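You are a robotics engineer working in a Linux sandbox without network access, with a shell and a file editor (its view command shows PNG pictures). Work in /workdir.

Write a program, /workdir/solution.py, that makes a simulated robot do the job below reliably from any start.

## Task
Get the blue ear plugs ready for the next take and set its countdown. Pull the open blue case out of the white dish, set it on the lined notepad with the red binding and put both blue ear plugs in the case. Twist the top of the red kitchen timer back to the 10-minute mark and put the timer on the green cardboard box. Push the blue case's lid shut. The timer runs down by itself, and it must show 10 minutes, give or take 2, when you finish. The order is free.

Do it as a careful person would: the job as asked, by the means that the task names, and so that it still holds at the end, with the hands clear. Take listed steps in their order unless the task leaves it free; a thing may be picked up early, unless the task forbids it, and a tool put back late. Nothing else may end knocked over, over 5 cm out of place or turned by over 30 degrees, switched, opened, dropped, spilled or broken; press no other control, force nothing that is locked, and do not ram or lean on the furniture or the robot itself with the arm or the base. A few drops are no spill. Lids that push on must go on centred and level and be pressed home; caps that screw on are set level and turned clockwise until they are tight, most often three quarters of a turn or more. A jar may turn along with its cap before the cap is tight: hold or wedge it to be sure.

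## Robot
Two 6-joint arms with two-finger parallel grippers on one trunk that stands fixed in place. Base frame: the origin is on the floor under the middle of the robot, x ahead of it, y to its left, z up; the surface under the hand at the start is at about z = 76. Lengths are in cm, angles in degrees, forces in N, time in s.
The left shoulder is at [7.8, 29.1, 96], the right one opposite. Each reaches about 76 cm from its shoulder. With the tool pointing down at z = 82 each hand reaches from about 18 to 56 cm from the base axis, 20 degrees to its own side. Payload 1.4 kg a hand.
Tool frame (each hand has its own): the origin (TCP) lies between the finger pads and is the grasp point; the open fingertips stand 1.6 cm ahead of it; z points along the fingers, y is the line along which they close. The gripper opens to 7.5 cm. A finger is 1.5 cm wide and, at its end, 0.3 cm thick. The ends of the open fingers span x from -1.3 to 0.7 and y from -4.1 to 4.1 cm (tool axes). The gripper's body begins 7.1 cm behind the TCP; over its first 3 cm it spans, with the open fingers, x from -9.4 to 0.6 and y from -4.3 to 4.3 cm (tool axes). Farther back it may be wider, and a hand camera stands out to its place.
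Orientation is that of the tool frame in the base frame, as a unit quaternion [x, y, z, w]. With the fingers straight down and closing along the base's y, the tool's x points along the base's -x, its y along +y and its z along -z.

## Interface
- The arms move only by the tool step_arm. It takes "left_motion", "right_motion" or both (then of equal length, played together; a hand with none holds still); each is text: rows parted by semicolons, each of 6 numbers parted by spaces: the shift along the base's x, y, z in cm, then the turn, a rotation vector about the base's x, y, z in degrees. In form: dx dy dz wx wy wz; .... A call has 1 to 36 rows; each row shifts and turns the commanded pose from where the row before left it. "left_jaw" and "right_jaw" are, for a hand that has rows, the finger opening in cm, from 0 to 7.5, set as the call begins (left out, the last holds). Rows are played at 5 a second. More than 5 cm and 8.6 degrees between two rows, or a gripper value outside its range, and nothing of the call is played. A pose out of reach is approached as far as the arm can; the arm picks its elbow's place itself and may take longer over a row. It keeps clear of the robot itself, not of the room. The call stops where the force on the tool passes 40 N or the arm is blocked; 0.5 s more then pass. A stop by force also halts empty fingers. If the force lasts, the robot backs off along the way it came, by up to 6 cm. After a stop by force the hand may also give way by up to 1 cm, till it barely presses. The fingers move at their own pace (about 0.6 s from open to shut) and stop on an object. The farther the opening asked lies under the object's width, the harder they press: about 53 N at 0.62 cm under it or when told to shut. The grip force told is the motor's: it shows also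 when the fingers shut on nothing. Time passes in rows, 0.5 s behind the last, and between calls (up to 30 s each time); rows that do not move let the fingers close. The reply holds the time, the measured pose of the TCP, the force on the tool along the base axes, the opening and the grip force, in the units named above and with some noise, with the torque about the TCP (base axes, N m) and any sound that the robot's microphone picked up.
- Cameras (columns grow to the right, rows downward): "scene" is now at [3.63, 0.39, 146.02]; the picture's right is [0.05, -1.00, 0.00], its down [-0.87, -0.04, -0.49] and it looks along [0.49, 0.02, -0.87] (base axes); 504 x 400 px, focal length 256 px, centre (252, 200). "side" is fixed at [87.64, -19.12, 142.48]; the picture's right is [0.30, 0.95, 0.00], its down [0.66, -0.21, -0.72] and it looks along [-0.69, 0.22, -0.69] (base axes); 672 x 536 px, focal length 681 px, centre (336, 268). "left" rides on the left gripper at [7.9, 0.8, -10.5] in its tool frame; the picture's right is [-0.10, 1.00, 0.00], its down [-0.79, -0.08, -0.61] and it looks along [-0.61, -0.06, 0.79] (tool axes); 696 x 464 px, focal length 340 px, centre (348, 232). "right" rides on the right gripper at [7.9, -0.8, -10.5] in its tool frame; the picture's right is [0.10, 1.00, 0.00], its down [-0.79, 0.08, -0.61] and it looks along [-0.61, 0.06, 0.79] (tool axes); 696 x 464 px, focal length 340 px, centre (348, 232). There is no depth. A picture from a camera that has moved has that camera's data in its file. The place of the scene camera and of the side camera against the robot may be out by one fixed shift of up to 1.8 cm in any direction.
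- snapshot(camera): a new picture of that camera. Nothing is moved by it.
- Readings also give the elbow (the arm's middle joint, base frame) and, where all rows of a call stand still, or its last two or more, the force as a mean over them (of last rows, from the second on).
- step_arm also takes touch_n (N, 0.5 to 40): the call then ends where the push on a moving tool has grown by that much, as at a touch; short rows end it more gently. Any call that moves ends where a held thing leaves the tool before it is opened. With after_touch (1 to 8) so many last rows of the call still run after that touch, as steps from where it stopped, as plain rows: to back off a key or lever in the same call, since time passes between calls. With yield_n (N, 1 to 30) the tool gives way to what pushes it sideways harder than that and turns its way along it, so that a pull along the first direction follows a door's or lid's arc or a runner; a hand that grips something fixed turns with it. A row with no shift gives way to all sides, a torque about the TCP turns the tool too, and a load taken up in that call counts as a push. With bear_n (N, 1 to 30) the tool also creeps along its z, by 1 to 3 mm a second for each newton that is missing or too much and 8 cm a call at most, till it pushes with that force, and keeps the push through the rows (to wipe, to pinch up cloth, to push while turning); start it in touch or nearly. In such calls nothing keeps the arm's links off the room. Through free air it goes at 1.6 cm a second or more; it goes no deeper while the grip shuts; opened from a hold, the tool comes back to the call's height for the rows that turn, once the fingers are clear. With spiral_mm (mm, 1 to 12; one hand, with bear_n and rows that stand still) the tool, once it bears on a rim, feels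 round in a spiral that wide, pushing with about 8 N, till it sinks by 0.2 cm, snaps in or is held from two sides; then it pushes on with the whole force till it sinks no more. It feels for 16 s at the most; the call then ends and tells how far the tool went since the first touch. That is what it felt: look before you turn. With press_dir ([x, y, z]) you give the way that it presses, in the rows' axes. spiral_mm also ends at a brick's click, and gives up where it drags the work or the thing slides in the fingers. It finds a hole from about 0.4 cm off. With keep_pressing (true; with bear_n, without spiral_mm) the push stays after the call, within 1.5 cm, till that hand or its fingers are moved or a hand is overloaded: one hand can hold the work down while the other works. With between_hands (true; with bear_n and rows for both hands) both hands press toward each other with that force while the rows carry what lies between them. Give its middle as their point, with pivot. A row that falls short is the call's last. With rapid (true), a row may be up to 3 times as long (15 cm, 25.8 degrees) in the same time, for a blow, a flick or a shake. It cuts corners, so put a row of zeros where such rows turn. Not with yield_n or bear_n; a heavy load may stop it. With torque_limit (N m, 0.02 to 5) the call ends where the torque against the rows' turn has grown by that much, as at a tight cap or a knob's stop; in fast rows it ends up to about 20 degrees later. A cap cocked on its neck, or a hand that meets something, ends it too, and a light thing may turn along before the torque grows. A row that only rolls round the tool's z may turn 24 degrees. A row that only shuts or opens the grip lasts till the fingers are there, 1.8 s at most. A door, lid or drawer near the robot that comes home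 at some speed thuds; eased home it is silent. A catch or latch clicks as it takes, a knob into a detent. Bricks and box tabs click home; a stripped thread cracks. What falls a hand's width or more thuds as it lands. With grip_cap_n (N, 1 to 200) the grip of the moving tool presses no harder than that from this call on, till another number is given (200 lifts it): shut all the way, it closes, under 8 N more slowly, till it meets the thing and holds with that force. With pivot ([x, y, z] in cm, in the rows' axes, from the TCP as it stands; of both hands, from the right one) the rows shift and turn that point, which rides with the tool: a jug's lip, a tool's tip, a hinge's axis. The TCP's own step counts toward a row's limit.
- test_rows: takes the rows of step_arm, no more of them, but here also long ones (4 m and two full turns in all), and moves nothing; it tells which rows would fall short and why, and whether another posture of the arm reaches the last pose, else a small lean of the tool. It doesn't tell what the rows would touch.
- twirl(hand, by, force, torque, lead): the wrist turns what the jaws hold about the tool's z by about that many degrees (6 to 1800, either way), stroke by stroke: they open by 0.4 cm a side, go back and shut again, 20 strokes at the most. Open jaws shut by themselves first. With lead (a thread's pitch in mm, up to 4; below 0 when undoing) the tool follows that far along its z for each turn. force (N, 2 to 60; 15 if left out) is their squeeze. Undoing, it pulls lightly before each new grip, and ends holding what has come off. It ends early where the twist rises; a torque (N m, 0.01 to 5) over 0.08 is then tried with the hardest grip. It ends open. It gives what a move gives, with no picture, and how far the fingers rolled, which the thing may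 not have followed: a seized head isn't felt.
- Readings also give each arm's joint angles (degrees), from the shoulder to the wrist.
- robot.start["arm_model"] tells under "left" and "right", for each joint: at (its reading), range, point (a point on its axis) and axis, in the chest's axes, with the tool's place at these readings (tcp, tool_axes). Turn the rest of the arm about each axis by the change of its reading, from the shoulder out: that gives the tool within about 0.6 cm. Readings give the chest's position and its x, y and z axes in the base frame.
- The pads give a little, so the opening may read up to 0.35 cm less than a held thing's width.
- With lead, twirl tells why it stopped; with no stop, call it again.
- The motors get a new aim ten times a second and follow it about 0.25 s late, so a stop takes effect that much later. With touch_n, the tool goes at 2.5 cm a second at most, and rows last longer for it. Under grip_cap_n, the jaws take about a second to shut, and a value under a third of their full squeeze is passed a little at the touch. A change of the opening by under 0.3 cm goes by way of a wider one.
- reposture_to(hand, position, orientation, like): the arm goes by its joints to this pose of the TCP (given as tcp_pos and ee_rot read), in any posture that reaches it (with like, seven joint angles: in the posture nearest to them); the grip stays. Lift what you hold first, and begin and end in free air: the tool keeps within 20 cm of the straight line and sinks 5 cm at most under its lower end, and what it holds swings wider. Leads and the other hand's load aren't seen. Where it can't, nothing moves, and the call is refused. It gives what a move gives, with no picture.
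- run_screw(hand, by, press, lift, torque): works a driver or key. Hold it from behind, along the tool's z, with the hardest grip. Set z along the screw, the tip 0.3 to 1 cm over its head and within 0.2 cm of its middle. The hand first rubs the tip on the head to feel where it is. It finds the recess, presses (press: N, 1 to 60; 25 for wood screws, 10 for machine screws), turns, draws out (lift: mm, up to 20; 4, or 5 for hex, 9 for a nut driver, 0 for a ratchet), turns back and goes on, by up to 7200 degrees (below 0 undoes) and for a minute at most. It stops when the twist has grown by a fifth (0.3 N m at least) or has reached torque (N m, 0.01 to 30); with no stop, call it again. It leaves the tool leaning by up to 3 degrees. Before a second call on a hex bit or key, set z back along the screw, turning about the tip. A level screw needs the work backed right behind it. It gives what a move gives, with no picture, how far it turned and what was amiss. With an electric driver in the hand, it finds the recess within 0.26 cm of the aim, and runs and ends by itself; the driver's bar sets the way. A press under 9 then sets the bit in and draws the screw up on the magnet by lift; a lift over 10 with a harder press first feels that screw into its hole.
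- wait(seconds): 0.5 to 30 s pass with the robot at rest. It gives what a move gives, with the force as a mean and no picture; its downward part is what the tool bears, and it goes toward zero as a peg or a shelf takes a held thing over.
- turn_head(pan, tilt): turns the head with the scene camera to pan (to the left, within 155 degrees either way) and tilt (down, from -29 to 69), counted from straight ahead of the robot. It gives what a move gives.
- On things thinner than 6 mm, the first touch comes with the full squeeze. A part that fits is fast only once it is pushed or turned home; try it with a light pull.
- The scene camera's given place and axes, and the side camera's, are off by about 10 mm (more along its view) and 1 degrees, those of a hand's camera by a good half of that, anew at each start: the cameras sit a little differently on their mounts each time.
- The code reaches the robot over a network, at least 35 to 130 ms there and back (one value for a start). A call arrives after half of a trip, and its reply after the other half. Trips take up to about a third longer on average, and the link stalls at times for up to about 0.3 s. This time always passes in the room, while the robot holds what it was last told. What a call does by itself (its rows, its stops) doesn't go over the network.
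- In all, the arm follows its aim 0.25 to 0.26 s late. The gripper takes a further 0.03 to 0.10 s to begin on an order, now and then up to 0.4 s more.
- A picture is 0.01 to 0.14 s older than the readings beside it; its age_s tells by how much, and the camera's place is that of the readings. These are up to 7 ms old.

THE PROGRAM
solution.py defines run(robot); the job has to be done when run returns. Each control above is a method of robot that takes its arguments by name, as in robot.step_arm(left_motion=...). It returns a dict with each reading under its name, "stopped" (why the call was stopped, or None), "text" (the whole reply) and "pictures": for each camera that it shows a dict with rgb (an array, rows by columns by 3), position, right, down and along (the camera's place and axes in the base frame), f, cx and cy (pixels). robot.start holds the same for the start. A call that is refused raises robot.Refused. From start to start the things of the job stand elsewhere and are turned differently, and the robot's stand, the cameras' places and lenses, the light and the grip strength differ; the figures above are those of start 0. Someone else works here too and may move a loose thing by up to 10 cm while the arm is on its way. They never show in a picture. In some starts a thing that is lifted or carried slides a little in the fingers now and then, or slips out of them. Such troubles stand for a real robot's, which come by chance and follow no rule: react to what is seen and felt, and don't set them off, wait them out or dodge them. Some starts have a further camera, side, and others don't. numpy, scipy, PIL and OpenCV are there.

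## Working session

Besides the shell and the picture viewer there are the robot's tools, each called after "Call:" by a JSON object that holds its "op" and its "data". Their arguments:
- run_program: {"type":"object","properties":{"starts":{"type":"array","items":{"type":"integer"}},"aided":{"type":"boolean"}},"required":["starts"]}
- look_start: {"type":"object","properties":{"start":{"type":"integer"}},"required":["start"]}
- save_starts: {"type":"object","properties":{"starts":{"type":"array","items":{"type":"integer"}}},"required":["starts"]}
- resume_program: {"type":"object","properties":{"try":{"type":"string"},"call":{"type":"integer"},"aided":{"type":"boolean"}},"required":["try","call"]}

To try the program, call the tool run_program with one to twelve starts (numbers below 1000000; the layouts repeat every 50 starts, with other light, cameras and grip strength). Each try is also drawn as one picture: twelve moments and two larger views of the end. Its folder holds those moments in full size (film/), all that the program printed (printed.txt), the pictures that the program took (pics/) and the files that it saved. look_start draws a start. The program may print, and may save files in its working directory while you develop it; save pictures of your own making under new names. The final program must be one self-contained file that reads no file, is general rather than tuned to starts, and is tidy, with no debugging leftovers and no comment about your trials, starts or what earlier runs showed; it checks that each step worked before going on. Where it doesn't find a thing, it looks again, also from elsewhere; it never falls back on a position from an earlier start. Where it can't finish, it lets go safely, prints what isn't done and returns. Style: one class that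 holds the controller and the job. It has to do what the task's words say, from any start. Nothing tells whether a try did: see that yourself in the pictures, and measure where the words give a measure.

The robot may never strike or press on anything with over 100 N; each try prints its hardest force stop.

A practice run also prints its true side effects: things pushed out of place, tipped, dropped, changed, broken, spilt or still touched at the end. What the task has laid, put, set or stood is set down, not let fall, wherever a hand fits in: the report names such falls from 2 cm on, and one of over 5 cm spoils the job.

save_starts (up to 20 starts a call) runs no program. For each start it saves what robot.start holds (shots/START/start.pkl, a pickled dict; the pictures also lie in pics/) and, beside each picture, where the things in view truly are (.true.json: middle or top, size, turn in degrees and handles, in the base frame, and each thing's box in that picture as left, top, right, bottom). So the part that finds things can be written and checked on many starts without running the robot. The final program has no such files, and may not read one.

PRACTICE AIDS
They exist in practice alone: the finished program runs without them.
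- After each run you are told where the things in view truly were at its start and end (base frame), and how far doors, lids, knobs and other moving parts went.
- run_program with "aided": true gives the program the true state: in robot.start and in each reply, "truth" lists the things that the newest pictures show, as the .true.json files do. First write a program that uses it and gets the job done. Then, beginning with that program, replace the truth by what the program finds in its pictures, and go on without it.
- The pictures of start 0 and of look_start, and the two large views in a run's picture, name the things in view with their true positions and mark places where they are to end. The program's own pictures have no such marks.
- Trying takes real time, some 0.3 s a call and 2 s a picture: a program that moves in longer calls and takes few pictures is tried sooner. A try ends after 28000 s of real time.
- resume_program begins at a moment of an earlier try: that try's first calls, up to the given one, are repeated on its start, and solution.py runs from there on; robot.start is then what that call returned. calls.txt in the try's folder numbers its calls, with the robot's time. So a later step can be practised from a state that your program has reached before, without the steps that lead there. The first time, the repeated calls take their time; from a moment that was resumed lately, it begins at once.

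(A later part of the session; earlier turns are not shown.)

```bash
cd /workdir; mkdir -p dev; cat > dev/common.py <<'E'
import json,pickle,glob,os,numpy as np
def truth(s):
    T={}
    for f in glob.glob(f'/workdir/shots/{s}/pics/*.true.json'):
        for t in json.load(open(f))['things']:
            k=(t['name'],tuple(t['centre']))
            T[k]=t
    return list(T.values())
def start(s): return pickle.load(open(f'/workdir/shots/{s}/start.pkl','rb'))
E
cd dev; python3 -c "
from common import *
for s in range(20):
    d=start(s); T=truth(s)
    print('==',s,list(d['pictures']),d['left_tcp_pos'],d['right_tcp_pos'],d['head pan, tilt'],d['chest position'],d['pictures']['left']['f'],d['pictures']['right']['f'],d['pictures']['scene']['f'])
    for t in sorted(T,key=lambda t:t['name']):
        if t['name'] in ('camera head','camera swivel arm','pocket camera','mobile phone'): continue
        print('  ',t['name'],t['centre'],t.get('size',''),t.get('yaw',''),t.get('tilt',''),t.get('now',''),t.get('axis',''),t.get('foot_top_z',''))
"; python3 -c "
import numpy,scipy,cv2,PIL;print(numpy.__version__,scipy.__version__,cv2.__version__,PIL.__version__)"; pip list; which gcc g++
```

```text
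== 0 ['scene', 'right', 'left', 'side'] [29.28, 16.17, 97.67] [29.32, -15.71, 102.26] [2.7, 60.5] [0.0, 0.01, 95.99] 340.5 340.5 256.3
   dial [41.0, -15.0, 80.8]    104.2 [0.0, 0.0, -1.0] 
   drying dish [55.0, 9.0, 77.2] [11.0, 11.0, 2.4] -90.0 0   [76.0, 78.4]
   ear plug case [55.0, 9.0, 77.6] [3.9, 3.9, 1.6] -90.0 0   [76.8, 78.4]
   ear plug case lid [51.7, 9.0, 80.1]    120.0 [0.0, -1.0, 0.0] 
   kitchen timer [41.0, -15.0, 77.7] [6.2, 6.2, 3.4] -90.0 0   [76.0, 79.4]
   large ear plug box [44.6, -25.0, 77.3] [6.0, 9.0, 2.6] -10.0 0   [76.0, 78.6]
   table tripod [55.1, -42.8, 94.2] [16.5, 19.1, 36.7] -90.0 0   [75.9, 112.6]
   test log pad [39.7, 21.2, 76.3] [10.5, 14.8, 0.7] 83.0 0   [76.0, 76.7]
   two-flange ear plug [29.5, 0.4, 76.6] [2.6, 1.1, 1.2] 156.0 7   [75.8, 77.3]
   two-flange ear plug [23.7, -9.5, 76.6] [2.6, 1.1, 1.2] 108.0 7   [75.8, 77.3]
== 1 ['scene', 'right', 'left', 'side'] [29.06, 16.34, 103.13] [30.91, -11.83, 97.68] [9.4, 55.0] [-0.0, -0.0, 96.01] 340.5 340.5 260.0
   dial [41.0, -15.0, 80.8]    104.2 [0.0, 0.0, -1.0] 
   drying dish [55.0, 9.0, 77.2] [11.0, 11.0, 2.4] -90.0 0   [76.0, 78.4]
   ear plug case [55.0, 9.0, 77.6] [3.9, 3.9, 1.6] -90.0 0   [76.8, 78.4]
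   ear plug case lid [51.7, 9.0, 80.1]    120.0 [0.0, -1.0, 0.0] 
   kitchen timer [41.0, -15.0, 77.7] [6.2, 6.2, 3.4] -90.0 0   [76.0, 79.4]
   large ear plug box [58.6, -7.1, 77.3] [6.0, 9.0, 2.6] 148.0 0   [76.0, 78.6]
   table tripod [55.1, -42.8, 94.2] [16.5, 19.1, 36.7] -90.0 0   [75.9, 112.6]
   test log pad [38.7, 2.8, 76.3] [10.5, 14.8, 0.7] 9.0 0   [76.0, 76.7]
   two-flange ear plug [33.9, 13.7, 76.6] [2.6, 1.1, 1.2] -7.0 7   [75.8, 77.3]
   two-flange ear plug [26.4, 4.1, 76.6] [2.6, 1.1, 1.2] 50.0 7   [75.8, 77.3]
== 2 ['scene', 'right', 'left', 'side'] [26.65, 6.26, 97.73] [36.74, -20.5, 97.67] [-20.2, 56.1] [-0.0, 0.01, 95.99] 340.5 340.5 236.5
   camera cable [66.4, -43.1, 89.2]      
   dial [41.0, -20.0, 80.8]    104.2 [0.0, 0.0, -1.0] 
   drying dish [55.0, 4.0, 77.2] [11.0, 11.0, 2.4] -90.0 0   [76.0, 78.4]
   ear plug case [55.0, 4.0, 77.6] [3.9, 3.9, 1.6] -90.0 0   [76.8, 78.4]
   ear plug case lid [51.7, 4.0, 80.1]    120.0 [0.0, -1.0, 0.0] 
   kitchen timer [41.0, -20.0, 77.7] [6.2, 6.2, 3.4] -90.0 0   [76.0, 79.4]
   large ear plug box [51.4, -30.1, 77.3] [6.0, 9.0, 2.6] 47.0 0   [76.0, 78.6]
   right mouse button [69.8, -30.4, 78.5]    -0.0 [0.0, 0.0, -1.0] 
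   table tripod [55.1, -47.7, 94.2] [16.5, 19.1, 36.7] -90.0 0   [75.9, 112.6]
   test log pad [41.7, 0.3, 76.3] [10.5, 14.8, 0.7] 1.0 0   [76.0, 76.7]
   two-flange ear plug [39.0, 13.4, 76.6] [2.6, 1.1, 1.2] 24.0 7   [75.8, 77.3]
   two-flange ear plug [28.6, -9.3, 76.6] [2.6, 1.1, 1.2] 51.0 7   [75.8, 77.3]
== 3 ['scene', 'right', 'left', 'side'] [32.97, 22.05, 97.71] [31.57, -10.91, 97.7] [-4.8, 55.8] [-0.0, -0.01, 95.99] 340.5 340.5 206.9
   camera cable [66.4, -33.1, 89.2]      
   dial [41.0, -10.0, 80.8]    104.2 [0.0, 0.0, -1.0] 
   drying dish [55.0, 14.0, 77.2] [11.0, 11.0, 2.4] -90.0 0   [76.0, 78.4]
   ear plug case [55.0, 14.0, 77.6] [3.9, 3.9, 1.6] -90.0 0   [76.8, 78.4]
   ear plug case lid [51.7, 14.0, 80.1]    120.0 [0.0, -1.0, 0.0] 
   kitchen timer [41.0, -10.0, 77.7] [6.2, 6.2, 3.4] -90.0 0   [76.0, 79.4]
   large ear plug box [66.4, -6.9, 77.3] [6.0, 9.0, 2.6] -84.0 0   [76.0, 78.6]
   right mouse button [69.8, -20.4, 78.5]    -0.0 [0.0, 0.0, -1.0] 
   table tripod [55.1, -37.8, 94.2] [16.5, 19.1, 36.7] -90.0 0   [75.9, 112.6]
   test log pad [40.1, 2.4, 76.3] [10.5, 14.8, 0.7] -87.0 0   [76.0, 76.7]
   two-flange ear plug [35.6, 22.0, 76.5] [2.6, 1.1, 1.2] -85.0 19   [75.7, 77.4]
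   two-flange ear plug [28.7, -7.5, 76.6] [2.6, 1.1, 1.2] -10.0 7   [75.8, 77.3]
== 4 ['scene', 'right', 'left', 'side'] [30.51, 13.69, 97.7] [28.47, -17.47, 103.04] [4.2, 61.4] [-0.01, -0.0, 96.01] 340.5 340.5 254.7
   dial [46.0, -20.0, 80.8]    104.2 [0.0, 0.0, -1.0] 
   drying dish [60.0, 4.0, 77.2] [11.0, 11.0, 2.4] -90.0 0   [76.0, 78.4]
   ear plug case [60.0, 4.0, 77.6] [3.9, 3.9, 1.6] -90.0 0   [76.8, 78.4]
   ear plug case lid [56.7, 4.0, 80.1]    120.0 [0.0, -1.0, 0.0] 
   kitchen timer [46.0, -20.0, 77.7] [6.2, 6.2, 3.4] -90.0 0   [76.0, 79.4]
   large ear plug box [69.9, -18.0, 77.3] [6.0, 9.0, 2.6] -91.0 0   [76.0, 78.6]
   test log pad [44.8, -0.9, 76.3] [10.5, 14.8, 0.7] 93.0 0   [76.0, 76.7]
   two-flange ear plug [41.1, 15.4, 76.5] [2.6, 1.1, 1.2] 49.0 19   [75.7, 77.4]
   two-flange ear plug [32.1, -14.3, 76.6] [2.6, 1.1, 1.2] 129.0 7   [75.8, 77.3]
== 5 ['scene', 'right', 'left', 'side'] [25.95, 46.73, 97.49] [30.68, -13.03, 97.7] [-15.0, 57.4] [0.01, -0.0, 96.0] 340.5 340.5 242.6
   camera cable [66.4, -38.1, 89.2]      
   demonstration ear block [51.5, 63.4, 78.1] [7.6, 11.2, 4.2] -90.0 0   [76.0, 80.2]
   dial [41.0, -15.0, 80.8]    104.1 [0.0, 0.0, -1.0] 
   drying dish [55.0, 9.0, 77.2] [11.0, 11.0, 2.4] -90.0 0   [76.0, 78.4]
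   ear plug case [55.0, 9.0, 77.6] [3.9, 3.9, 1.6] -90.0 0   [76.8, 78.4]
   ear plug case lid [51.7, 9.0, 80.1]    120.0 [0.0, -1.0, 0.0] 
   kitchen timer [41.0, -15.0, 77.7] [6.2, 6.2, 3.4] -90.0 0   [76.0, 79.4]
   large ear plug box [55.1, -25.0, 77.3] [6.0, 9.0, 2.6] -32.0 0   [76.0, 78.6]
   table tripod [55.1, -42.8, 94.2] [16.5, 19.1, 36.7] -90.0 0   [75.9, 112.6]
   test log pad [39.8, 12.7, 76.3] [10.5, 14.8, 0.7] 92.0 0   [76.0, 76.7]
   two-flange ear plug [23.8, 15.9, 76.6] [2.6, 1.1, 1.2] 104.0 7   [75.8, 77.3]
   two-flange ear plug [39.1, -7.6, 76.6] [2.6, 1.1, 1.2] 105.0 7   [75.8, 77.3]
== 6 ['scene', 'right', 'left', 'side'] [30.62, 13.07, 100.93] [30.67, -13.39, 100.9] [-4.6, 57.9] [-0.0, 0.01, 96.0] 340.5 340.5 214.9
   camera power button [56.2, -46.3, 107.6]    -0.0 [-0.93, 0.37, 0.0] 
   camera record button [56.7, -45.0, 107.6]    -0.0 [-0.93, 0.37, 0.0] 
   dial [41.0, -15.0, 80.8]    104.2 [0.0, 0.0, -1.0] 
   drying dish [55.0, 9.0, 77.2] [11.0, 11.0, 2.4] -90.0 0   [76.0, 78.4]
   ear plug case [55.0, 9.0, 77.6] [3.9, 3.9, 1.6] -90.0 0   [76.8, 78.4]
   ear plug case lid [51.7, 9.0, 80.1]    120.0 [0.0, -1.0, 0.0] 
   kitchen timer [41.0, -15.0, 77.7] [6.2, 6.2, 3.4] -90.0 0   [76.0, 79.4]
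   large ear plug box [58.9, -7.3, 77.3] [6.0, 9.0, 2.6] -32.0 0   [76.0, 78.6]
   table tripod [55.1, -42.8, 94.2] [16.5, 19.1, 36.7] -90.0 0   [75.9, 112.6]
   test log pad [35.3, 17.5, 76.3] [10.5, 14.8, 0.7] 85.0 0   [76.0, 76.7]
   two-flange ear plug [32.4, -3.1, 76.6] [2.6, 1.1, 1.2] -94.0 7   [75.8, 77.3]
   two-flange ear plug [26.5, -7.3, 76.6] [2.6, 1.1, 1.2] 30.0 7   [75.8, 77.3]
== 7 ['scene', 'right', 'left', 'side'] [24.31, 48.44, 97.56] [25.39, -9.7, 101.18] [12.1, 54.5] [0.03, 0.01, 96.01] 340.5 340.5 260.8
   demonstration ear block [12.8, 53.0, 78.1] [7.6, 11.2, 4.2] -45.0 0   [76.0, 80.2]
   dial [60.8, -9.9, 80.8]    104.1 [0.0, 0.0, -1.0] 
   ear plug case [53.7, 17.0, 77.6] [3.9, 3.9, 1.6] -45.0 0   [76.8, 78.4]
   ear plug case lid [51.4, 14.7, 80.1]    120.0 [0.71, -0.71, 0.0] 
   kitchen timer [60.8, -9.9, 77.7] [6.2, 6.2, 3.4] -45.0 0   [76.0, 79.4]
   large ear plug box [64.9, 1.7, 77.3] [6.0, 9.0, 2.6] -147.0 0   [76.0, 78.6]
   test log pad [35.2, 12.6, 76.3] [10.5, 14.8, 0.7] 114.0 0   [76.0, 76.7]
   two-flange ear plug [42.7, -3.3, 76.6] [2.6, 1.1, 1.2] 158.0 7   [75.8, 77.3]
   two-flange ear plug [35.5, -13.1, 76.6] [2.6, 1.1, 1.2] 2.0 7   [75.8, 77.3]
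== 8 ['scene', 'right', 'left', 'side'] [34.09, 19.75, 97.72] [29.7, -14.98, 97.69] [6.7, 62.5] [0.0, -0.01, 96.02] 340.5 340.5 249.3
   camera cable [61.4, -38.1, 89.2]      
   dial [36.0, -15.0, 80.8]    104.2 [0.0, 0.0, -1.0] 
   drying dish [50.0, 9.0, 77.2] [11.0, 11.0, 2.4] -90.0 0   [76.0, 78.4]
   ear plug case [50.0, 9.0, 77.6] [3.9, 3.9, 1.6] -90.0 0   [76.8, 78.4]
   ear plug case lid [46.7, 9.0, 80.1]    120.0 [0.0, -1.0, 0.0] 
   kitchen timer [36.0, -15.0, 77.7] [6.2, 6.2, 3.4] -90.0 0   [76.0, 79.4]
   large ear plug box [53.8, -14.1, 77.3] [6.0, 9.0, 2.6] 151.0 0   [76.0, 78.6]
   mouse wheel [65.5, -26.6, 78.4]    -0.0 [0.63, -0.78, 0.0] 
   right mouse button [64.8, -25.4, 78.5]    -0.0 [0.0, 0.0, -1.0] 
   table tripod [50.1, -42.8, 94.2] [16.5, 19.1, 36.7] -90.0 0   [75.9, 112.6]
   test log pad [34.4, 9.6, 76.3] [10.5, 14.8, 0.7] 165.0 0   [76.0, 76.7]
   two-flange ear plug [23.8, 12.5, 76.6] [2.6, 1.1, 1.2] -159.0 7   [75.8, 77.3]
   two-flange ear plug [20.7, -11.5, 76.6] [2.6, 1.1, 1.2] -138.0 7   [75.8, 77.3]
== 9 ['scene', 'right', 'left', 'side'] [30.62, 13.61, 97.75] [30.4, -13.52, 101.83] [-1.0, 52.4] [0.01, 0.01, 96.0] 340.5 340.5 250.5
   dial [46.0, -20.0, 80.8]    104.2 [0.0, 0.0, -1.0] 
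   drying dish [60.0, 4.0, 77.2] [11.0, 11.0, 2.4] -90.0 0   [76.0, 78.4]
   ear plug case [60.0, 4.0, 77.6] [3.9, 3.9, 1.6] -90.0 0   [76.8, 78.4]
   ear plug case lid [56.7, 4.0, 80.1]    120.0 [0.0, -1.0, 0.0] 
   kitchen timer [46.0, -20.0, 77.7] [6.2, 6.2, 3.4] -90.0 0   [76.0, 79.4]
   large ear plug box [60.6, -14.3, 77.3] [6.0, 9.0, 2.6] -94.0 0   [76.0, 78.6]
   test log pad [42.6, -5.7, 76.3] [10.5, 14.8, 0.7] 4.0 0   [76.0, 76.7]
   two-flange ear plug [37.7, 5.9, 76.6] [2.6, 1.1, 1.2] -114.0 7   [75.8, 77.3]
   two-flange ear plug [33.5, -9.7, 76.6] [2.6, 1.1, 1.2] -180.0 7   [75.8, 77.3]
== 10 ['scene', 'right', 'left', 'side'] [28.82, 17.02, 101.09] [26.51, -6.65, 97.68] [2.7, 60.6] [0.0, 0.0, 95.98] 340.5 340.5 188.7
   dial [41.0, -10.0, 80.8]    104.2 [0.0, 0.0, -1.0] 
   drying dish [55.0, 14.0, 77.2] [11.0, 11.0, 2.4] -90.0 0   [76.0, 78.4]
   ear plug case [55.0, 14.0, 77.6] [3.9, 3.9, 1.6] -90.0 0   [76.8, 78.4]
   ear plug case lid [51.7, 14.0, 80.1]    120.0 [0.0, -1.0, 0.0] 
   kitchen timer [41.0, -10.0, 77.7] [6.2, 6.2, 3.4] -90.0 0   [76.0, 79.4]
   large ear plug box [57.6, -21.6, 77.3] [6.0, 9.0, 2.6] -73.0 0   [76.0, 78.6]
   table tripod [55.1, -37.7, 94.2] [16.5, 19.1, 36.7] -90.0 0   [75.9, 112.6]
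   test log pad [29.9, 18.6, 76.3] [10.5, 14.8, 0.7] -11.0 0   [76.0, 76.7]
   two-flange ear plug [39.9, 23.8, 76.6] [2.6, 1.1, 1.2] 19.0 7   [75.8, 77.3]
   two-flange ear plug [28.8, 5.1, 76.6] [2.6, 1.1, 1.2] 165.0 7   [75.8, 77.3]
== 11 ['scene', 'right', 'left', 'side'] [31.5, 10.71, 97.74] [30.4, -13.43, 100.92] [-0.3, 54.4] [0.01, -0.02, 95.98] 340.5 340.5 259.0
   dial [46.0, -20.0, 80.8]    104.2 [0.0, 0.0, -1.0] 
   drying dish [60.0, 4.0, 77.2] [11.0, 11.0, 2.4] -90.0 0   [76.0, 78.4]
   ear plug case [60.0, 4.0, 77.6] [3.9, 3.9, 1.6] -90.0 0   [76.8, 78.4]
   ear plug case lid [56.7, 4.0, 80.1]    120.0 [0.0, -1.0, 0.0] 
   kitchen timer [46.0, -20.0, 77.7] [6.2, 6.2, 3.4] -90.0 0   [76.0, 79.4]
   large ear plug box [59.7, -17.3, 77.3] [6.0, 9.0, 2.6] 178.0 0   [76.0, 78.6]
   test log pad [47.0, 6.1, 76.3] [10.5, 14.8, 0.7] 171.0 0   [76.0, 76.7]
   two-flange ear plug [26.7, 1.1, 76.5] [2.6, 1.1, 1.2] 44.0 19   [75.7, 77.4]
   two-flange ear plug [43.9, -6.9, 76.6] [2.6, 1.1, 1.2] 114.0 7   [75.8, 77.3]
== 12 ['scene', 'right', 'left', 'side'] [29.25, 16.32, 97.73] [30.44, -14.42, 98.05] [12.6, 67.9] [0.01, 0.0, 96.02] 340.5 340.5 193.8
   dial [46.0, -15.0, 80.8]    104.2 [0.0, 0.0, -1.0] 
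   drying dish [60.0, 9.0, 77.2] [11.0, 11.0, 2.4] -90.0 0   [76.0, 78.4]
   ear plug case [60.0, 9.0, 77.6] [3.9, 3.9, 1.6] -90.0 0   [76.8, 78.4]
   ear plug case lid [56.7, 9.0, 80.1]    120.0 [0.0, -1.0, 0.0] 
   kitchen timer [46.0, -15.0, 77.7] [6.2, 6.2, 3.4] -90.0 0   [76.0, 79.4]
   large ear plug box [57.3, -13.2, 77.3] [6.0, 9.0, 2.6] 0.0 0   [76.0, 78.6]
   table tripod [60.1, -42.8, 94.2] [16.5, 19.1, 36.7] -90.0 0   [75.9, 112.6]
   test log pad [41.9, 21.7, 76.3] [10.5, 14.8, 0.7] -173.0 0   [76.0, 76.7]
   two-flange ear plug [42.9, 1.4, 76.6] [2.6, 1.1, 1.2] -90.0 7   [75.8, 77.3]
   two-flange ear plug [26.0, 0.1, 76.6] [2.6, 1.1, 1.2] -38.0 7   [75.8, 77.3]
== 13 ['scene', 'right', 'left', 'side'] [30.16, 14.01, 97.7] [31.33, -11.05, 97.68] [7.1, 59.6] [-0.02, -0.02, 96.01] 340.5 340.5 220.7
   dial [46.0, -10.0, 80.8]    104.2 [0.0, 0.0, -1.0] 
   drying dish [60.0, 14.0, 77.2] [11.0, 11.0, 2.4] -90.0 0   [76.0, 78.4]
   ear plug case [60.0, 14.0, 77.6] [3.9, 3.9, 1.6] -90.0 0   [76.8, 78.4]
   ear plug case lid [56.7, 14.0, 80.1]    120.0 [0.0, -1.0, 0.0] 
   kitchen timer [46.0, -10.0, 77.7] [6.2, 6.2, 3.4] -90.0 0   [76.0, 79.4]
   large ear plug box [65.3, -14.6, 77.3] [6.0, 9.0, 2.6] -34.0 0   [76.0, 78.6]
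   table tripod [60.1, -37.7, 94.2] [16.5, 19.1, 36.7] -90.0 0   [75.9, 112.6]
   test log pad [42.3, 3.7, 76.3] [10.5, 14.8, 0.7] 2.0 0   [76.0, 76.7]
   two-flange ear plug [42.2, 19.6, 76.6] [2.6, 1.1, 1.2] 62.0 7   [75.8, 77.3]
   two-flange ear plug [36.4, 15.0, 76.6] [2.6, 1.1, 1.2] -96.0 7   [75.8, 77.3]
== 14 ['scene', 'right', 'left', 'side'] [29.33, 15.89, 102.82] [31.25, -11.49, 97.73] [-3.3, 61.1] [-0.0, -0.01, 95.98] 340.5 340.5 228.4
   camera cable [66.4, -38.1, 89.2]      
   dial [41.0, -15.0, 80.8]    104.2 [0.0, 0.0, -1.0] 
   drying dish [55.0, 9.0, 77.2] [11.0, 11.0, 2.4] -90.0 0   [76.0, 78.4]
   ear plug case [55.0, 9.0, 77.6] [3.9, 3.9, 1.6] -90.0 0   [76.8, 78.4]
   ear plug case lid [51.7, 9.0, 80.1]    120.0 [0.0, -1.0, 0.0] 
   kitchen timer [41.0, -15.0, 77.7] [6.2, 6.2, 3.4] -90.0 0   [76.0, 79.4]
   large ear plug box [60.4, -21.9, 77.3] [6.0, 9.0, 2.6] 35.0 0   [76.0, 78.6]
   right mouse button [69.8, -25.4, 78.5]    -0.0 [0.0, 0.0, -1.0] 
   table tripod [55.1, -42.8, 94.2] [16.5, 19.1, 36.7] -90.0 0   [75.9, 112.6]
   test log pad [39.9, 3.2, 76.3] [10.5, 14.8, 0.7] -157.0 0   [76.0, 76.7]
   two-flange ear plug [26.7, 20.0, 76.6] [2.6, 1.1, 1.2] 118.0 7   [75.8, 77.3]
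   two-flange ear plug [22.6, -0.6, 76.6] [2.6, 1.1, 1.2] 117.0 7   [75.8, 77.3]
== 15 ['scene', 'right', 'left', 'side'] [29.68, 15.39, 97.68] [29.52, -15.63, 97.68] [14.0, 59.1] [0.0, -0.02, 96.02] 340.5 340.5 246.0
   camera cable [61.4, -38.1, 89.2]      
   computer mouse [67.4, -25.1, 77.7] [9.6, 5.8, 3.4] -141.0 0   [76.0, 79.4]
   dial [36.0, -15.0, 80.8]    104.2 [0.0, 0.0, -1.0] 
   drying dish [50.0, 9.0, 77.2] [11.0, 11.0, 2.4] -90.0 0   [76.0, 78.4]
   ear plug case [50.0, 9.0, 77.6] [3.9, 3.9, 1.6] -90.0 0   [76.8, 78.4]
   ear plug case lid [46.7, 9.0, 80.1]    120.0 [0.0, -1.0, 0.0] 
   kitchen timer [36.0, -15.0, 77.7] [6.2, 6.2, 3.4] -90.0 0   [76.0, 79.4]
   laptop power plug [66.3, -31.8, 83.8] [1.0, 1.0, 2.4] -154.0 90   [83.2, 84.5]
   large ear plug box [59.8, -10.5, 77.3] [6.0, 9.0, 2.6] -1.0 0   [76.0, 78.6]
   left mouse button [66.6, -27.6, 78.5]    -0.0 [0.0, 0.0, -1.0] 
   mouse wheel [65.5, -26.6, 78.4]    -0.0 [0.63, -0.78, 0.0] 
   right mouse button [64.8, -25.4, 78.5]    -0.0 [0.0, 0.0, -1.0] 
   table tripod [50.1, -42.8, 94.2] [16.5, 19.1, 36.7] -90.0 0   [75.9, 112.6]
   test log pad [35.1, 14.3, 76.3] [10.5, 14.8, 0.7] 165.0 0   [76.0, 76.7]
   two-flange ear plug [29.1, -2.0, 76.6] [2.6, 1.1, 1.2] 12.0 7   [75.8, 77.3]
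   two-flange ear plug [20.3, -9.7, 76.6] [2.6, 1.1, 1.2] 106.0 7   [75.8, 77.3]
== 16 ['scene', 'right', 'left', 'side'] [30.87, 12.99, 97.66] [29.7, -15.22, 97.7] [13.6, 54.5] [0.0, 0.0, 95.99] 340.5 340.5 248.9
   dial [46.0, -15.0, 80.8]    104.2 [0.0, 0.0, -1.0] 
   drying dish [60.0, 9.0, 77.2] [11.0, 11.0, 2.4] -90.0 0   [76.0, 78.4]
   ear plug case [60.0, 9.0, 77.6] [3.9, 3.9, 1.6] -90.0 0   [76.8, 78.4]
   ear plug case lid [56.7, 9.0, 80.1]    120.0 [0.0, -1.0, 0.0] 
   kitchen timer [46.0, -15.0, 77.7] [6.2, 6.2, 3.4] -90.0 0   [76.0, 79.4]
   large ear plug box [55.5, -17.7, 77.3] [6.0, 9.0, 2.6] 9.0 0   [76.0, 78.6]
   table tripod [60.1, -42.8, 94.2] [16.5, 19.1, 36.7] -90.0 0   [75.9, 112.6]
   test log pad [44.7, 16.5, 76.3] [10.5, 14.8, 0.7] -89.0 0   [76.0, 76.7]
   two-flange ear plug [45.0, 2.8, 76.6] [2.6, 1.1, 1.2] -130.0 7   [75.8, 77.3]
   two-flange ear plug [46.0, -7.3, 76.6] [2.6, 1.1, 1.2] 31.0 7   [75.8, 77.3]
== 17 ['scene', 'right', 'left', 'side'] [24.65, 11.46, 102.64] [30.85, -12.67, 97.71] [12.1, 68.6] [0.0, 0.0, 95.98] 340.5 340.5 250.1
   dial [41.0, -20.0, 80.8]    104.2 [0.0, 0.0, -1.0] 
   drying dish [55.0, 4.0, 77.2] [11.0, 11.0, 2.4] -90.0 0   [76.0, 78.4]
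   ear plug case [55.0, 4.0, 77.6] [3.9, 3.9, 1.6] -90.0 0   [76.8, 78.4]
   ear plug case lid [51.7, 4.0, 80.1]    120.0 [0.0, -1.0, 0.0] 
   kitchen timer [41.0, -20.0, 77.7] [6.2, 6.2, 3.4] -90.0 0   [76.0, 79.4]
   large ear plug box [51.9, -15.7, 77.3] [6.0, 9.0, 2.6] 92.0 0   [76.0, 78.6]
   table tripod [55.1, -47.8, 94.2] [16.5, 19.1, 36.7] -90.0 0   [75.9, 112.6]
   test log pad [32.3, -2.4, 76.3] [10.5, 14.8, 0.7] 178.0 0   [76.0, 76.7]
   two-flange ear plug [26.5, 15.8, 76.6] [2.6, 1.1, 1.2] 124.0 7   [75.8, 77.3]
   two-flange ear plug [20.9, 2.6, 76.6] [2.6, 1.1, 1.2] 167.0 7   [75.8, 77.3]
== 18 ['scene', 'right', 'left', 'side'] [29.34, 15.82, 97.69] [30.21, -14.0, 97.67] [-14.2, 63.4] [0.0, 0.0, 95.99] 340.5 340.5 228.2
   dial [46.0, -15.0, 80.8]    104.2 [0.0, 0.0, -1.0] 
   drying dish [60.0, 9.0, 77.2] [11.0, 11.0, 2.4] -90.0 0   [76.0, 78.4]
   ear plug case [60.0, 9.0, 77.6] [3.9, 3.9, 1.6] -90.0 0   [76.8, 78.4]
   ear plug case lid [56.7, 9.0, 80.1]    120.0 [0.0, -1.0, 0.0] 
   kitchen timer [46.0, -15.0, 77.7] [6.2, 6.2, 3.4] -90.0 0   [76.0, 79.4]
   large ear plug box [64.5, -9.6, 77.3] [6.0, 9.0, 2.6] -25.0 0   [76.0, 78.6]
   table tripod [60.1, -42.8, 94.2] [16.5, 19.1, 36.7] -90.0 0   [75.9, 112.6]
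   test log pad [44.5, 5.4, 76.3] [10.5, 14.8, 0.7] 5.0 0   [76.0, 76.7]
   two-flange ear plug [34.2, 22.4, 76.6] [2.6, 1.1, 1.2] -39.0 7   [75.8, 77.3]
   two-flange ear plug [26.1, -8.9, 76.6] [2.6, 1.1, 1.2] 171.0 7   [75.8, 77.3]
== 19 ['scene', 'right', 'left', 'side'] [31.49, 10.8, 97.79] [30.62, -13.03, 100.96] [3.1, 62.1] [-0.01, 0.01, 95.99] 340.5 340.5 214.3
   dial [41.0, -20.0, 80.8]    104.2 [0.0, 0.0, -1.0] 
   drying dish [55.0, 4.0, 77.2] [11.0, 11.0, 2.4] -90.0 0   [76.0, 78.4]
   ear plug case [55.0, 4.0, 77.6] [3.9, 3.9, 1.6] -90.0 0   [76.8, 78.4]
   ear plug case lid [51.7, 4.0, 80.1]    120.0 [0.0, -1.0, 0.0] 
   kitchen timer [41.0, -20.0, 77.7] [6.2, 6.2, 3.4] -90.0 0   [76.0, 79.4]
   large ear plug box [63.0, -13.4, 77.3] [6.0, 9.0, 2.6] 87.0 0   [76.0, 78.6]
   table tripod [55.1, -47.7, 94.2] [16.5, 19.1, 36.7] -90.0 0   [75.9, 112.6]
   test log pad [41.0, 4.0, 76.3] [10.5, 14.8, 0.7] 0.0 0   [76.0, 76.7]
   two-flange ear plug [36.5, 16.3, 76.6] [2.6, 1.1, 1.2] -43.0 7   [75.8, 77.3]
   two-flange ear plug [27.0, 6.4, 76.6] [2.6, 1.1, 1.2] -107.0 7   [75.8, 77.3]
2.3.5 1.16.1 4.12.0 12.3.0bash: pip: command not found
which: no gcc in (/usr/local/sbin:/usr/local/bin:/usr/sbin:/usr/bin:/sbin:/bin)
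which: no g++ in (/usr/local/sbin:/usr/local/bin:/usr/sbin:/usr/bin:/sbin:/bin)
```

```bash
cd /workdir/dev; python3 -c "
from common import *
nm={'ear plug case':'case','kitchen timer':'tim','large ear plug box':'box','test log pad':'pad','two-flange ear plug':'plug','table tripod':'tripod'}
for s in range(20,40):
    d=start(s); T=truth(s)
    print('==',s,len(d['pictures']),np.round(d['left_tcp_pos']),np.round(d['right_tcp_pos']),end=' ')
    for t in sorted(T,key=lambda t:t['name']):
        if t['name'] in nm: print(nm[t['name']],t['centre'][:2],t.get('yaw',''),end='; ')
        if t['name'] in ('dial','ear plug case lid'): print(t['now'],end=' ')
    print()
names={}
for s in range(40):
    for t in truth(s): names.setdefault(t['name'],(s,t))
for n,(s,t) in names.items(): print(s,n,t['centre'],t.get('size'))
"
python3 -c "
from common import *
import cv2
for k,rng in enumerate([range(0,12),range(12,24),range(24,36)]):
    ims=[]
    for s in rng:
        im=start(s)['pictures']['scene']['rgb'][:,:,::-1].copy(); cv2.putText(im,str(s),(5,25),0,0.8,(0,255,255),2); ims.append(im)
    cv2.imwrite(f'/workdir/dev/scenes{k}.png',np.vstack([np.hstack(ims[i:i+4]) for i in range(0,12,4)]))
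"
```

```text
== 20 4 [34. 20. 98.] [ 32. -11.  98.] 104.2 case [55.0, 9.0] -90.0; 120.0 tim [41.0, -15.0] -90.0; box [61.5, -23.0] -178.0; tripod [55.1, -42.8] -90.0; pad [39.3, 3.0] 148.0; plug [40.7, 20.6] 164.0; plug [21.1, 7.2] -141.0; 
== 21 4 [30. 14. 98.] [26. -6. 98.] 104.2 case [55.0, 9.0] -90.0; 120.0 tim [41.0, -15.0] -90.0; box [51.6, -8.9] 160.0; pad [41.9, 23.1] -1.0; plug [43.3, 11.9] 61.0; plug [26.1, 3.9] 92.0; 
== 22 4 [29. 16. 98.] [26. -7. 98.] 104.2 case [50.0, 14.0] -90.0; 120.0 tim [36.0, -10.0] -90.0; box [51.3, -14.4] -167.0; tripod [50.1, -37.7] -90.0; pad [36.3, 6.3] 179.0; plug [35.0, 26.0] 130.0; plug [22.1, 15.2] 173.0; 
== 23 4 [ 33.  22. 101.] [27. -5. 98.] 104.2 case [55.0, 14.0] -90.0; 120.0 tim [41.0, -10.0] -90.0; box [54.4, -7.8] -69.0; pad [40.6, 6.6] -93.0; plug [33.0, 22.0] -98.0; plug [23.8, 9.3] 103.0; 
== 24 4 [23. 49. 98.] [27. -6. 98.] 104.1 case [55.0, 14.0] -90.0; 120.0 tim [41.0, -10.0] -90.0; box [60.3, -6.3] -27.0; tripod [55.1, -37.8] -90.0; pad [40.1, 15.8] 157.0; plug [25.1, 22.1] 154.0; plug [43.8, 4.0] 43.0; 
== 25 4 [34. 20. 98.] [26. -8. 98.] 104.2 case [50.0, 9.0] -90.0; 120.0 tim [36.0, -15.0] -90.0; box [56.2, -10.2] 95.0; tripod [50.1, -42.8] -90.0; pad [35.1, 4.5] -7.0; plug [21.8, 7.4] -17.0; plug [25.5, 4.2] 6.0; 
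== 26 4 [33. 21. 98.] [ 25. -10. 101.] 104.2 case [50.0, 14.0] -90.0; 120.0 tim [36.0, -10.0] -90.0; box [57.1, -6.2] -74.0; tripod [50.1, -37.8] -90.0; pad [24.3, 16.8] -99.0; plug [22.4, 6.5] 81.0; plug [25.5, -2.0] -28.0; 
== 27 4 [ 25.  48. 103.] [27. -7. 98.] 104.1 case [60.0, 14.0] -90.0; 120.0 tim [46.0, -10.0] -90.0; box [57.2, -23.7] -101.0; pad [44.7, 11.2] -173.0; plug [28.3, 10.4] -125.0; plug [26.1, 1.9] -69.0; 
== 28 4 [29. 16. 98.] [26. -8. 98.] 104.2 case [60.0, 9.0] -90.0; 120.0 tim [46.0, -15.0] -90.0; box [63.2, -13.4] 103.0; pad [42.7, 14.7] -174.0; plug [32.9, 14.9] -22.0; plug [43.6, -5.3] 36.0; 
== 29 4 [31. 13. 98.] [ 28. -18. 101.] 104.2 case [60.0, 4.0] -90.0; 120.0 tim [46.0, -20.0] -90.0; box [52.9, -32.3] 60.0; pad [46.0, 4.0] 0.0; plug [36.8, 10.4] -74.0; plug [40.2, -6.1] -62.0; 
== 30 4 [32.  9. 98.] [ 31. -12. 100.] 104.2 case [55.0, 4.0] -90.0; 120.0 tim [41.0, -20.0] -90.0; box [50.7, -26.2] -26.0; pad [40.7, 2.7] 0.0; plug [36.3, 16.2] -129.0; plug [24.6, -2.1] -18.0; 
== 31 4 [30. 14. 98.] [ 30. -15. 103.] 104.3 case [60.0, 9.0] -90.0; 120.0 tim [46.0, -15.0] -90.0; box [49.7, -27.9] 86.0; tripod [60.1, -42.8] -90.0; pad [44.8, 3.0] -180.0; plug [25.1, 1.3] -111.0; plug [40.7, -7.3] -155.0; 
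== 32 4 [26. 47. 97.] [ 31. -13.  98.] 104.0 case [50.0, 9.0] -90.0; 120.0 tim [36.0, -15.0] -90.0; box [51.2, -4.3] 126.0; tripod [50.1, -42.8] -90.0; pad [31.6, 5.0] -65.0; plug [20.5, 3.6] 106.0; plug [25.1, -13.2] -82.0; 
== 33 4 [26.  7. 98.] [ 30. -15. 101.] 104.2 case [55.0, 4.0] -90.0; 120.0 tim [41.0, -20.0] -90.0; box [61.7, -15.7] 68.0; tripod [55.1, -47.7] -90.0; pad [40.0, 3.2] 25.0; plug [29.6, -0.1] -51.0; plug [29.7, -14.2] -104.0; 
== 34 4 [30. 15. 98.] [ 32. -11.  98.] 104.2 case [60.0, 14.0] -90.0; 120.0 tim [46.0, -10.0] -90.0; box [61.9, -11.2] -106.0; tripod [60.1, -37.8] -90.0; pad [44.4, 11.8] -90.0; plug [34.5, 23.1] 63.0; plug [39.5, 3.6] 123.0; 
== 35 4 [30. 15. 98.] [ 32. -10.  98.] 104.2 case [60.0, 9.0] -90.0; 120.0 tim [46.0, -15.0] -90.0; box [59.4, -19.9] 23.0; pad [43.9, 9.2] -3.0; plug [37.7, 20.5] 23.0; plug [30.3, -5.1] 103.0; 
== 36 4 [36. 21. 98.] [27. -7. 98.] 104.2 case [55.0, 14.0] -90.0; 120.0 tim [41.0, -10.0] -90.0; box [56.3, -11.9] -135.0; tripod [55.1, -37.7] -90.0; pad [36.6, 15.5] 93.0; plug [36.0, 2.8] 49.0; plug [30.8, 4.3] 174.0; 
== 37 4 [34. 21. 98.] [ 26.  -7. 100.] 104.3 case [55.0, 9.0] -90.0; 120.0 tim [41.0, -15.0] -90.0; box [55.6, -11.9] 3.0; pad [40.7, 4.9] -5.0; plug [21.7, 17.0] 32.0; plug [25.4, 10.8] -65.0; 
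== 38 4 [27. 45. 97.] [ 34. -20.  98.] 104.1 case [60.0, 4.0] -90.0; 120.0 tim [46.0, -20.0] -90.0; box [59.0, -33.1] -73.0; tripod [60.1, -47.7] -90.0; pad [43.1, 7.7] 100.0; plug [30.4, 11.6] -160.0; plug [26.7, 0.9] 85.0; 
== 39 4 [26. 47. 98.] [26. -8. 98.] 104.0 case [55.0, 9.0] -90.0; 120.0 tim [41.0, -15.0] -90.0; box [57.1, -11.5] 141.0; pad [38.3, 3.7] -171.0; plug [25.6, 4.1] -131.0; plug [20.1, 5.9] -17.0; 
0 ear plug case [55.0, 9.0, 77.6] [3.9, 3.9, 1.6]
0 test log pad [39.7, 21.2, 76.3] [10.5, 14.8, 0.7]
0 two-flange ear plug [29.5, 0.4, 76.6] [2.6, 1.1, 1.2]
0 dial [41.0, -15.0, 80.8] None
0 kitchen timer [41.0, -15.0, 77.7] [6.2, 6.2, 3.4]
0 large ear plug box [44.6, -25.0, 77.3] [6.0, 9.0, 2.6]
0 ear plug case lid [51.7, 9.0, 80.1] None
0 drying dish [55.0, 9.0, 77.2] [11.0, 11.0, 2.4]
0 table tripod [55.1, -42.8, 94.2] [16.5, 19.1, 36.7]
0 pocket camera [55.0, -45.1, 109.4] [2.5, 2.0, 8.0]
0 camera swivel arm [55.6, -43.5, 114.3] None
0 camera head [55.3, -44.6, 114.6] None
0 mobile phone [50.3, -50.5, 108.4] [13.8, 6.7, 0.8]
2 camera cable [66.4, -43.1, 89.2] None
2 right mouse button [69.8, -30.4, 78.5] None
5 demonstration ear block [51.5, 63.4, 78.1] [7.6, 11.2, 4.2]
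6 camera record button [56.7, -45.0, 107.6] None
6 camera power button [56.2, -46.3, 107.6] None
8 mouse wheel [65.5, -26.6, 78.4] None
15 laptop power plug [66.3, -31.8, 83.8] [1.0, 1.0, 2.4]
15 left mouse button [66.6, -27.6, 78.5] None
15 computer mouse [67.4, -25.1, 77.7] [9.6, 5.8, 3.4]
```

View /workdir/dev/scenes0.png

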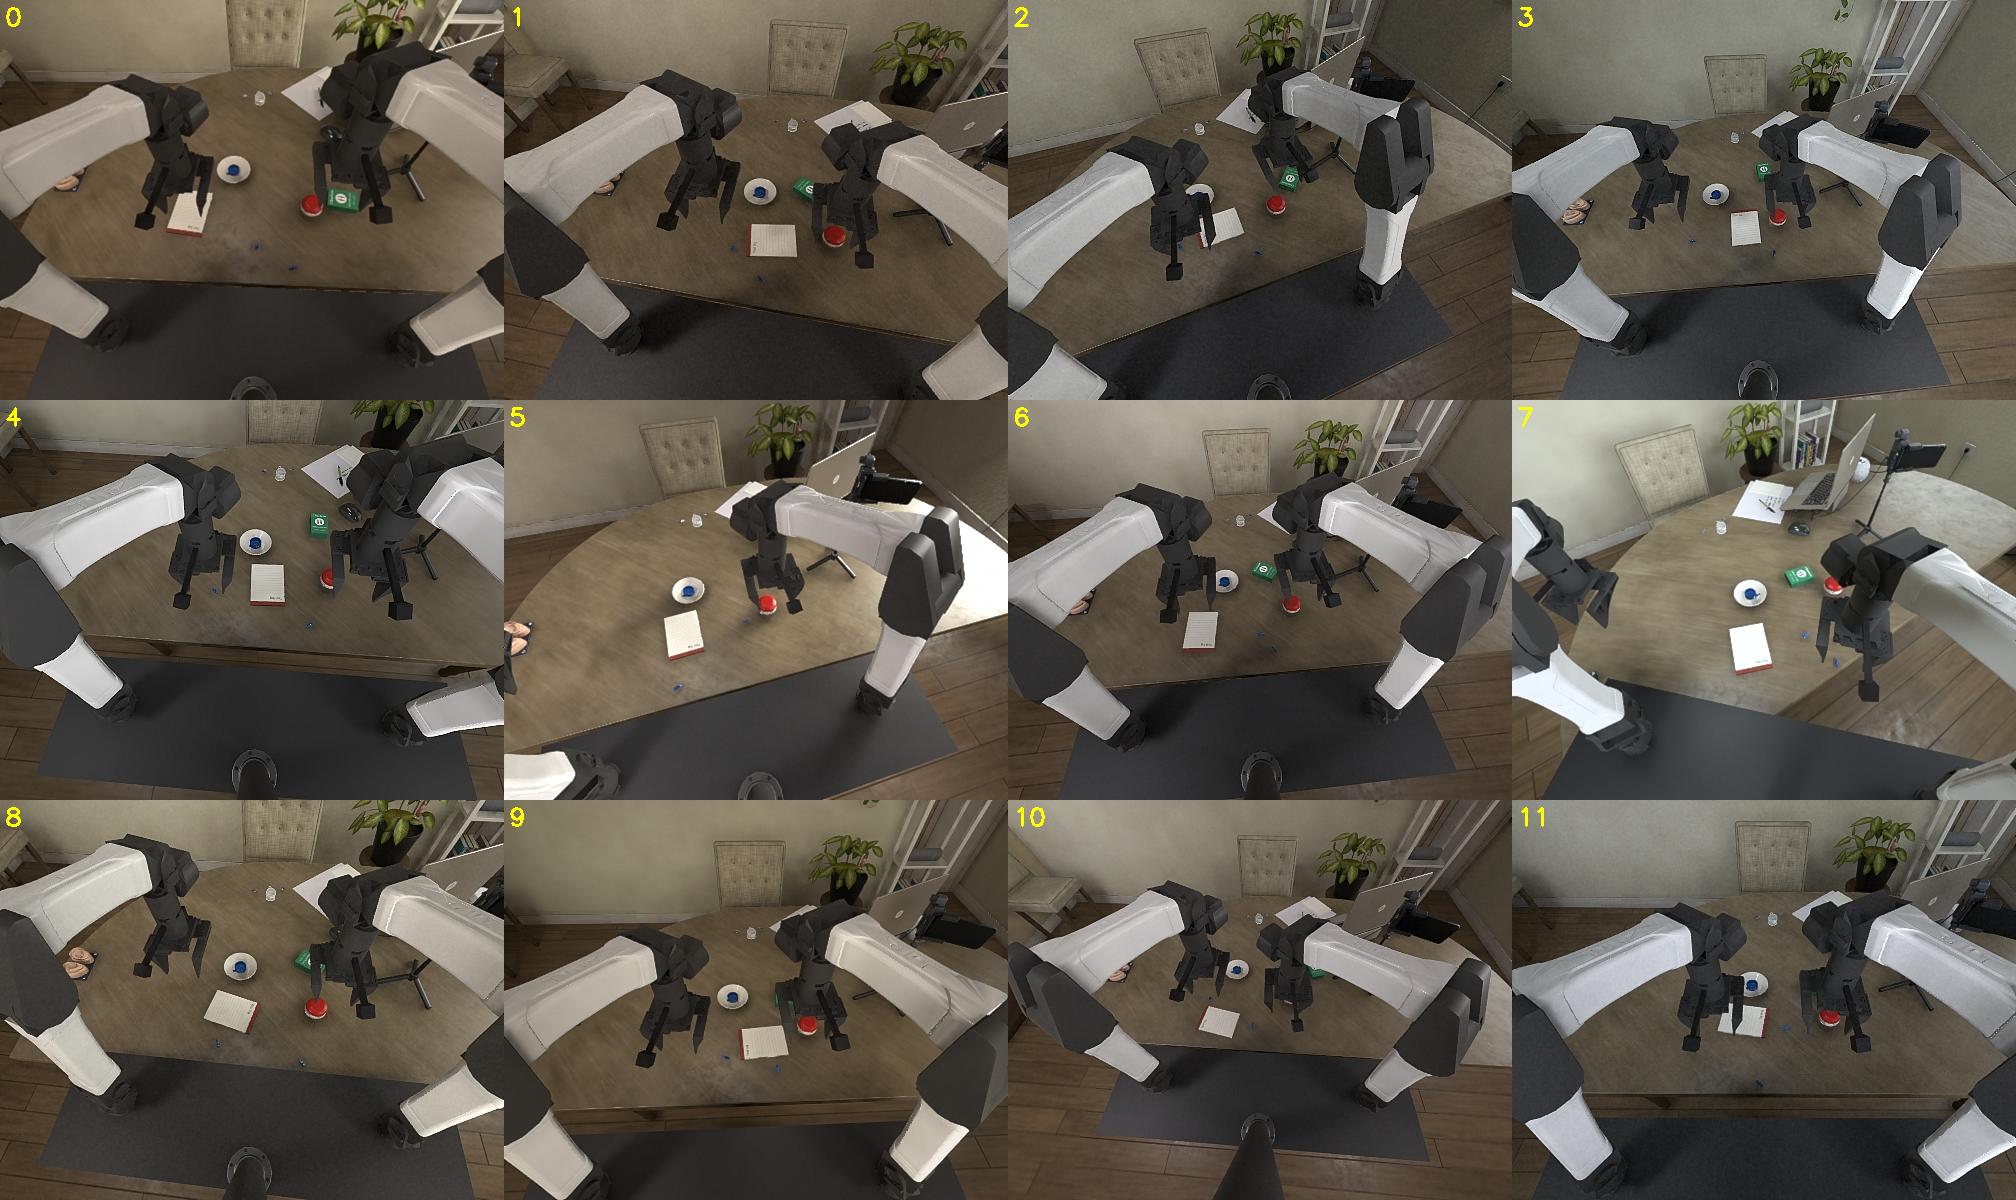

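```bash
cd /workdir; cat > dev/base.py <<'E'
import pickle, time
import numpy as np, cv2
from scipy.spatial.transform import Rotation as Rot

DOWN = np.diag([-1.0, 1.0, -1.0])
def tool(yaw, lean=0.0, roll=0.0):
    """yaw about z; lean>0 tips the fingers forward (away from the robot)."""
    return Rot.from_euler('ZYX', [yaw, -lean, roll], degrees=True).as_matrix() @ DOWN

class Dev:
    def __init__(s, robot):
        s.robot = robot; s.r = robot.start; s.n = 0; s.log = []
        s.cmd = {h: s.pose(h) for h in ('left', 'right')}
    def pose(s, h):
        return np.array(s.r[h + '_tcp_pos'], float), Rot.from_quat(s.r[h + '_ee_rot']).as_matrix()
    def rows(s, h, p, R, step=4.0, turn=8.0, n=None):
        p0, R0 = s.cmd[h]
        d = np.array(p, float) - p0; w = Rot.from_matrix(R @ R0.T).as_rotvec(degrees=True)
        n = n or max(1, int(np.ceil(max(np.linalg.norm(d) / step, np.linalg.norm(w) / turn))))
        return [np.r_[d, w] / n] * n
    def move(s, h, p=None, R=None, jaw=None, step=4.0, turn=8.0, still=0, **kw):
        p = s.cmd[h][0] if p is None else np.array(p, float); R = s.cmd[h][1] if R is None else R
        rows = s.rows(h, p, R, step, turn) + [np.zeros(6)] * still
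        a = {h + '_motion': '; '.join(' '.join('%.4f' % v for v in r) for r in rows)}
        if jaw is not None: a[h + '_jaw'] = jaw
        s.r = s.robot.step_arm(**a, **kw)
        s.cmd[h] = (p, R)
        s.show(h)
        return s.r
    def show(s, h):
        p, R = s.pose(h); r = s.r
        print('t=%.1f' % r['time'], h, 'cmd', np.round(s.cmd[h][0], 2), 'err', np.round(p - s.cmd[h][0], 2),
              'rot', np.round(Rot.from_matrix(R @ s.cmd[h][1].T).as_rotvec(degrees=True), 1), 'F', r[h + '_force'], 'T', r[h+'_wrist_torque'],
              'gap', r[h + '_finger_gap'], r[h + '_grip_force'], 'q', r[h + '_joint angles'], r['stopped'])
    def snap(s, c, tag=''):
        r = s.robot.snapshot(camera=c)
        s.log.append((tag, c, r, s.r if 'left_tcp_pos' not in r else None))
        return r
    def save(s):
        pickle.dump(s.log, open('log.pkl', 'wb'))
E
cat > dev/ex1.py <<'E'
def run(robot):
    d = Dev(robot)
    r = d.move('right', [41, -15, 90], tool(0))
    print(r.keys(), r['text'], list(r['pictures']))
    r = d.snap('right'); print(r.keys(), r['text'])
    d.move('right', [36, -15, 86], tool(0)); d.snap('right')
    d.move('right', [33, -15, 81], tool(0, 25)); d.snap('right'); d.snap('side')
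    d.move('right', [30, -20, 92], tool(0))
    d.move('left', [50, 9, 92], tool(0)); d.snap('left')
    d.move('left', [55, 9, 86], tool(0)); d.snap('left'); d.snap('side')
    d.move('left', [55, 9, 86], tool(-90)); d.snap('left'); d.snap('side')
    d.move('left', [55, 12, 83], tool(-90)); d.snap('left')
    d.move('left', [55, 12, 90], tool(-90))
    d.move('left', [29.5, 0.4, 90], tool(-24)); d.snap('left')
    d.move('left', [29.5, 0.4, 81], tool(-24), jaw=3); d.snap('left')
    d.move('left', jaw=0, still=3); d.snap('left'); d.snap('side'); d.snap('scene')
    print(robot.test_rows(left_motion='40 0 0 0 0 0'))
    d.move('left', [29.5, 8, 81], tool(-24))
    r = d.move('left', [29.5, 8, 75], tool(-24), step=0.4, touch_n=4); print(r['text'])
    d.snap('left')
    r = robot.wait(seconds=1); print(r['text'])
    r = robot.step_arm(left_motion='0 0 2 0 0 0'); print(r['text'])
    d.save()
E
cat dev/base.py dev/ex1.py > solution.py
```

```text
(no output)
```

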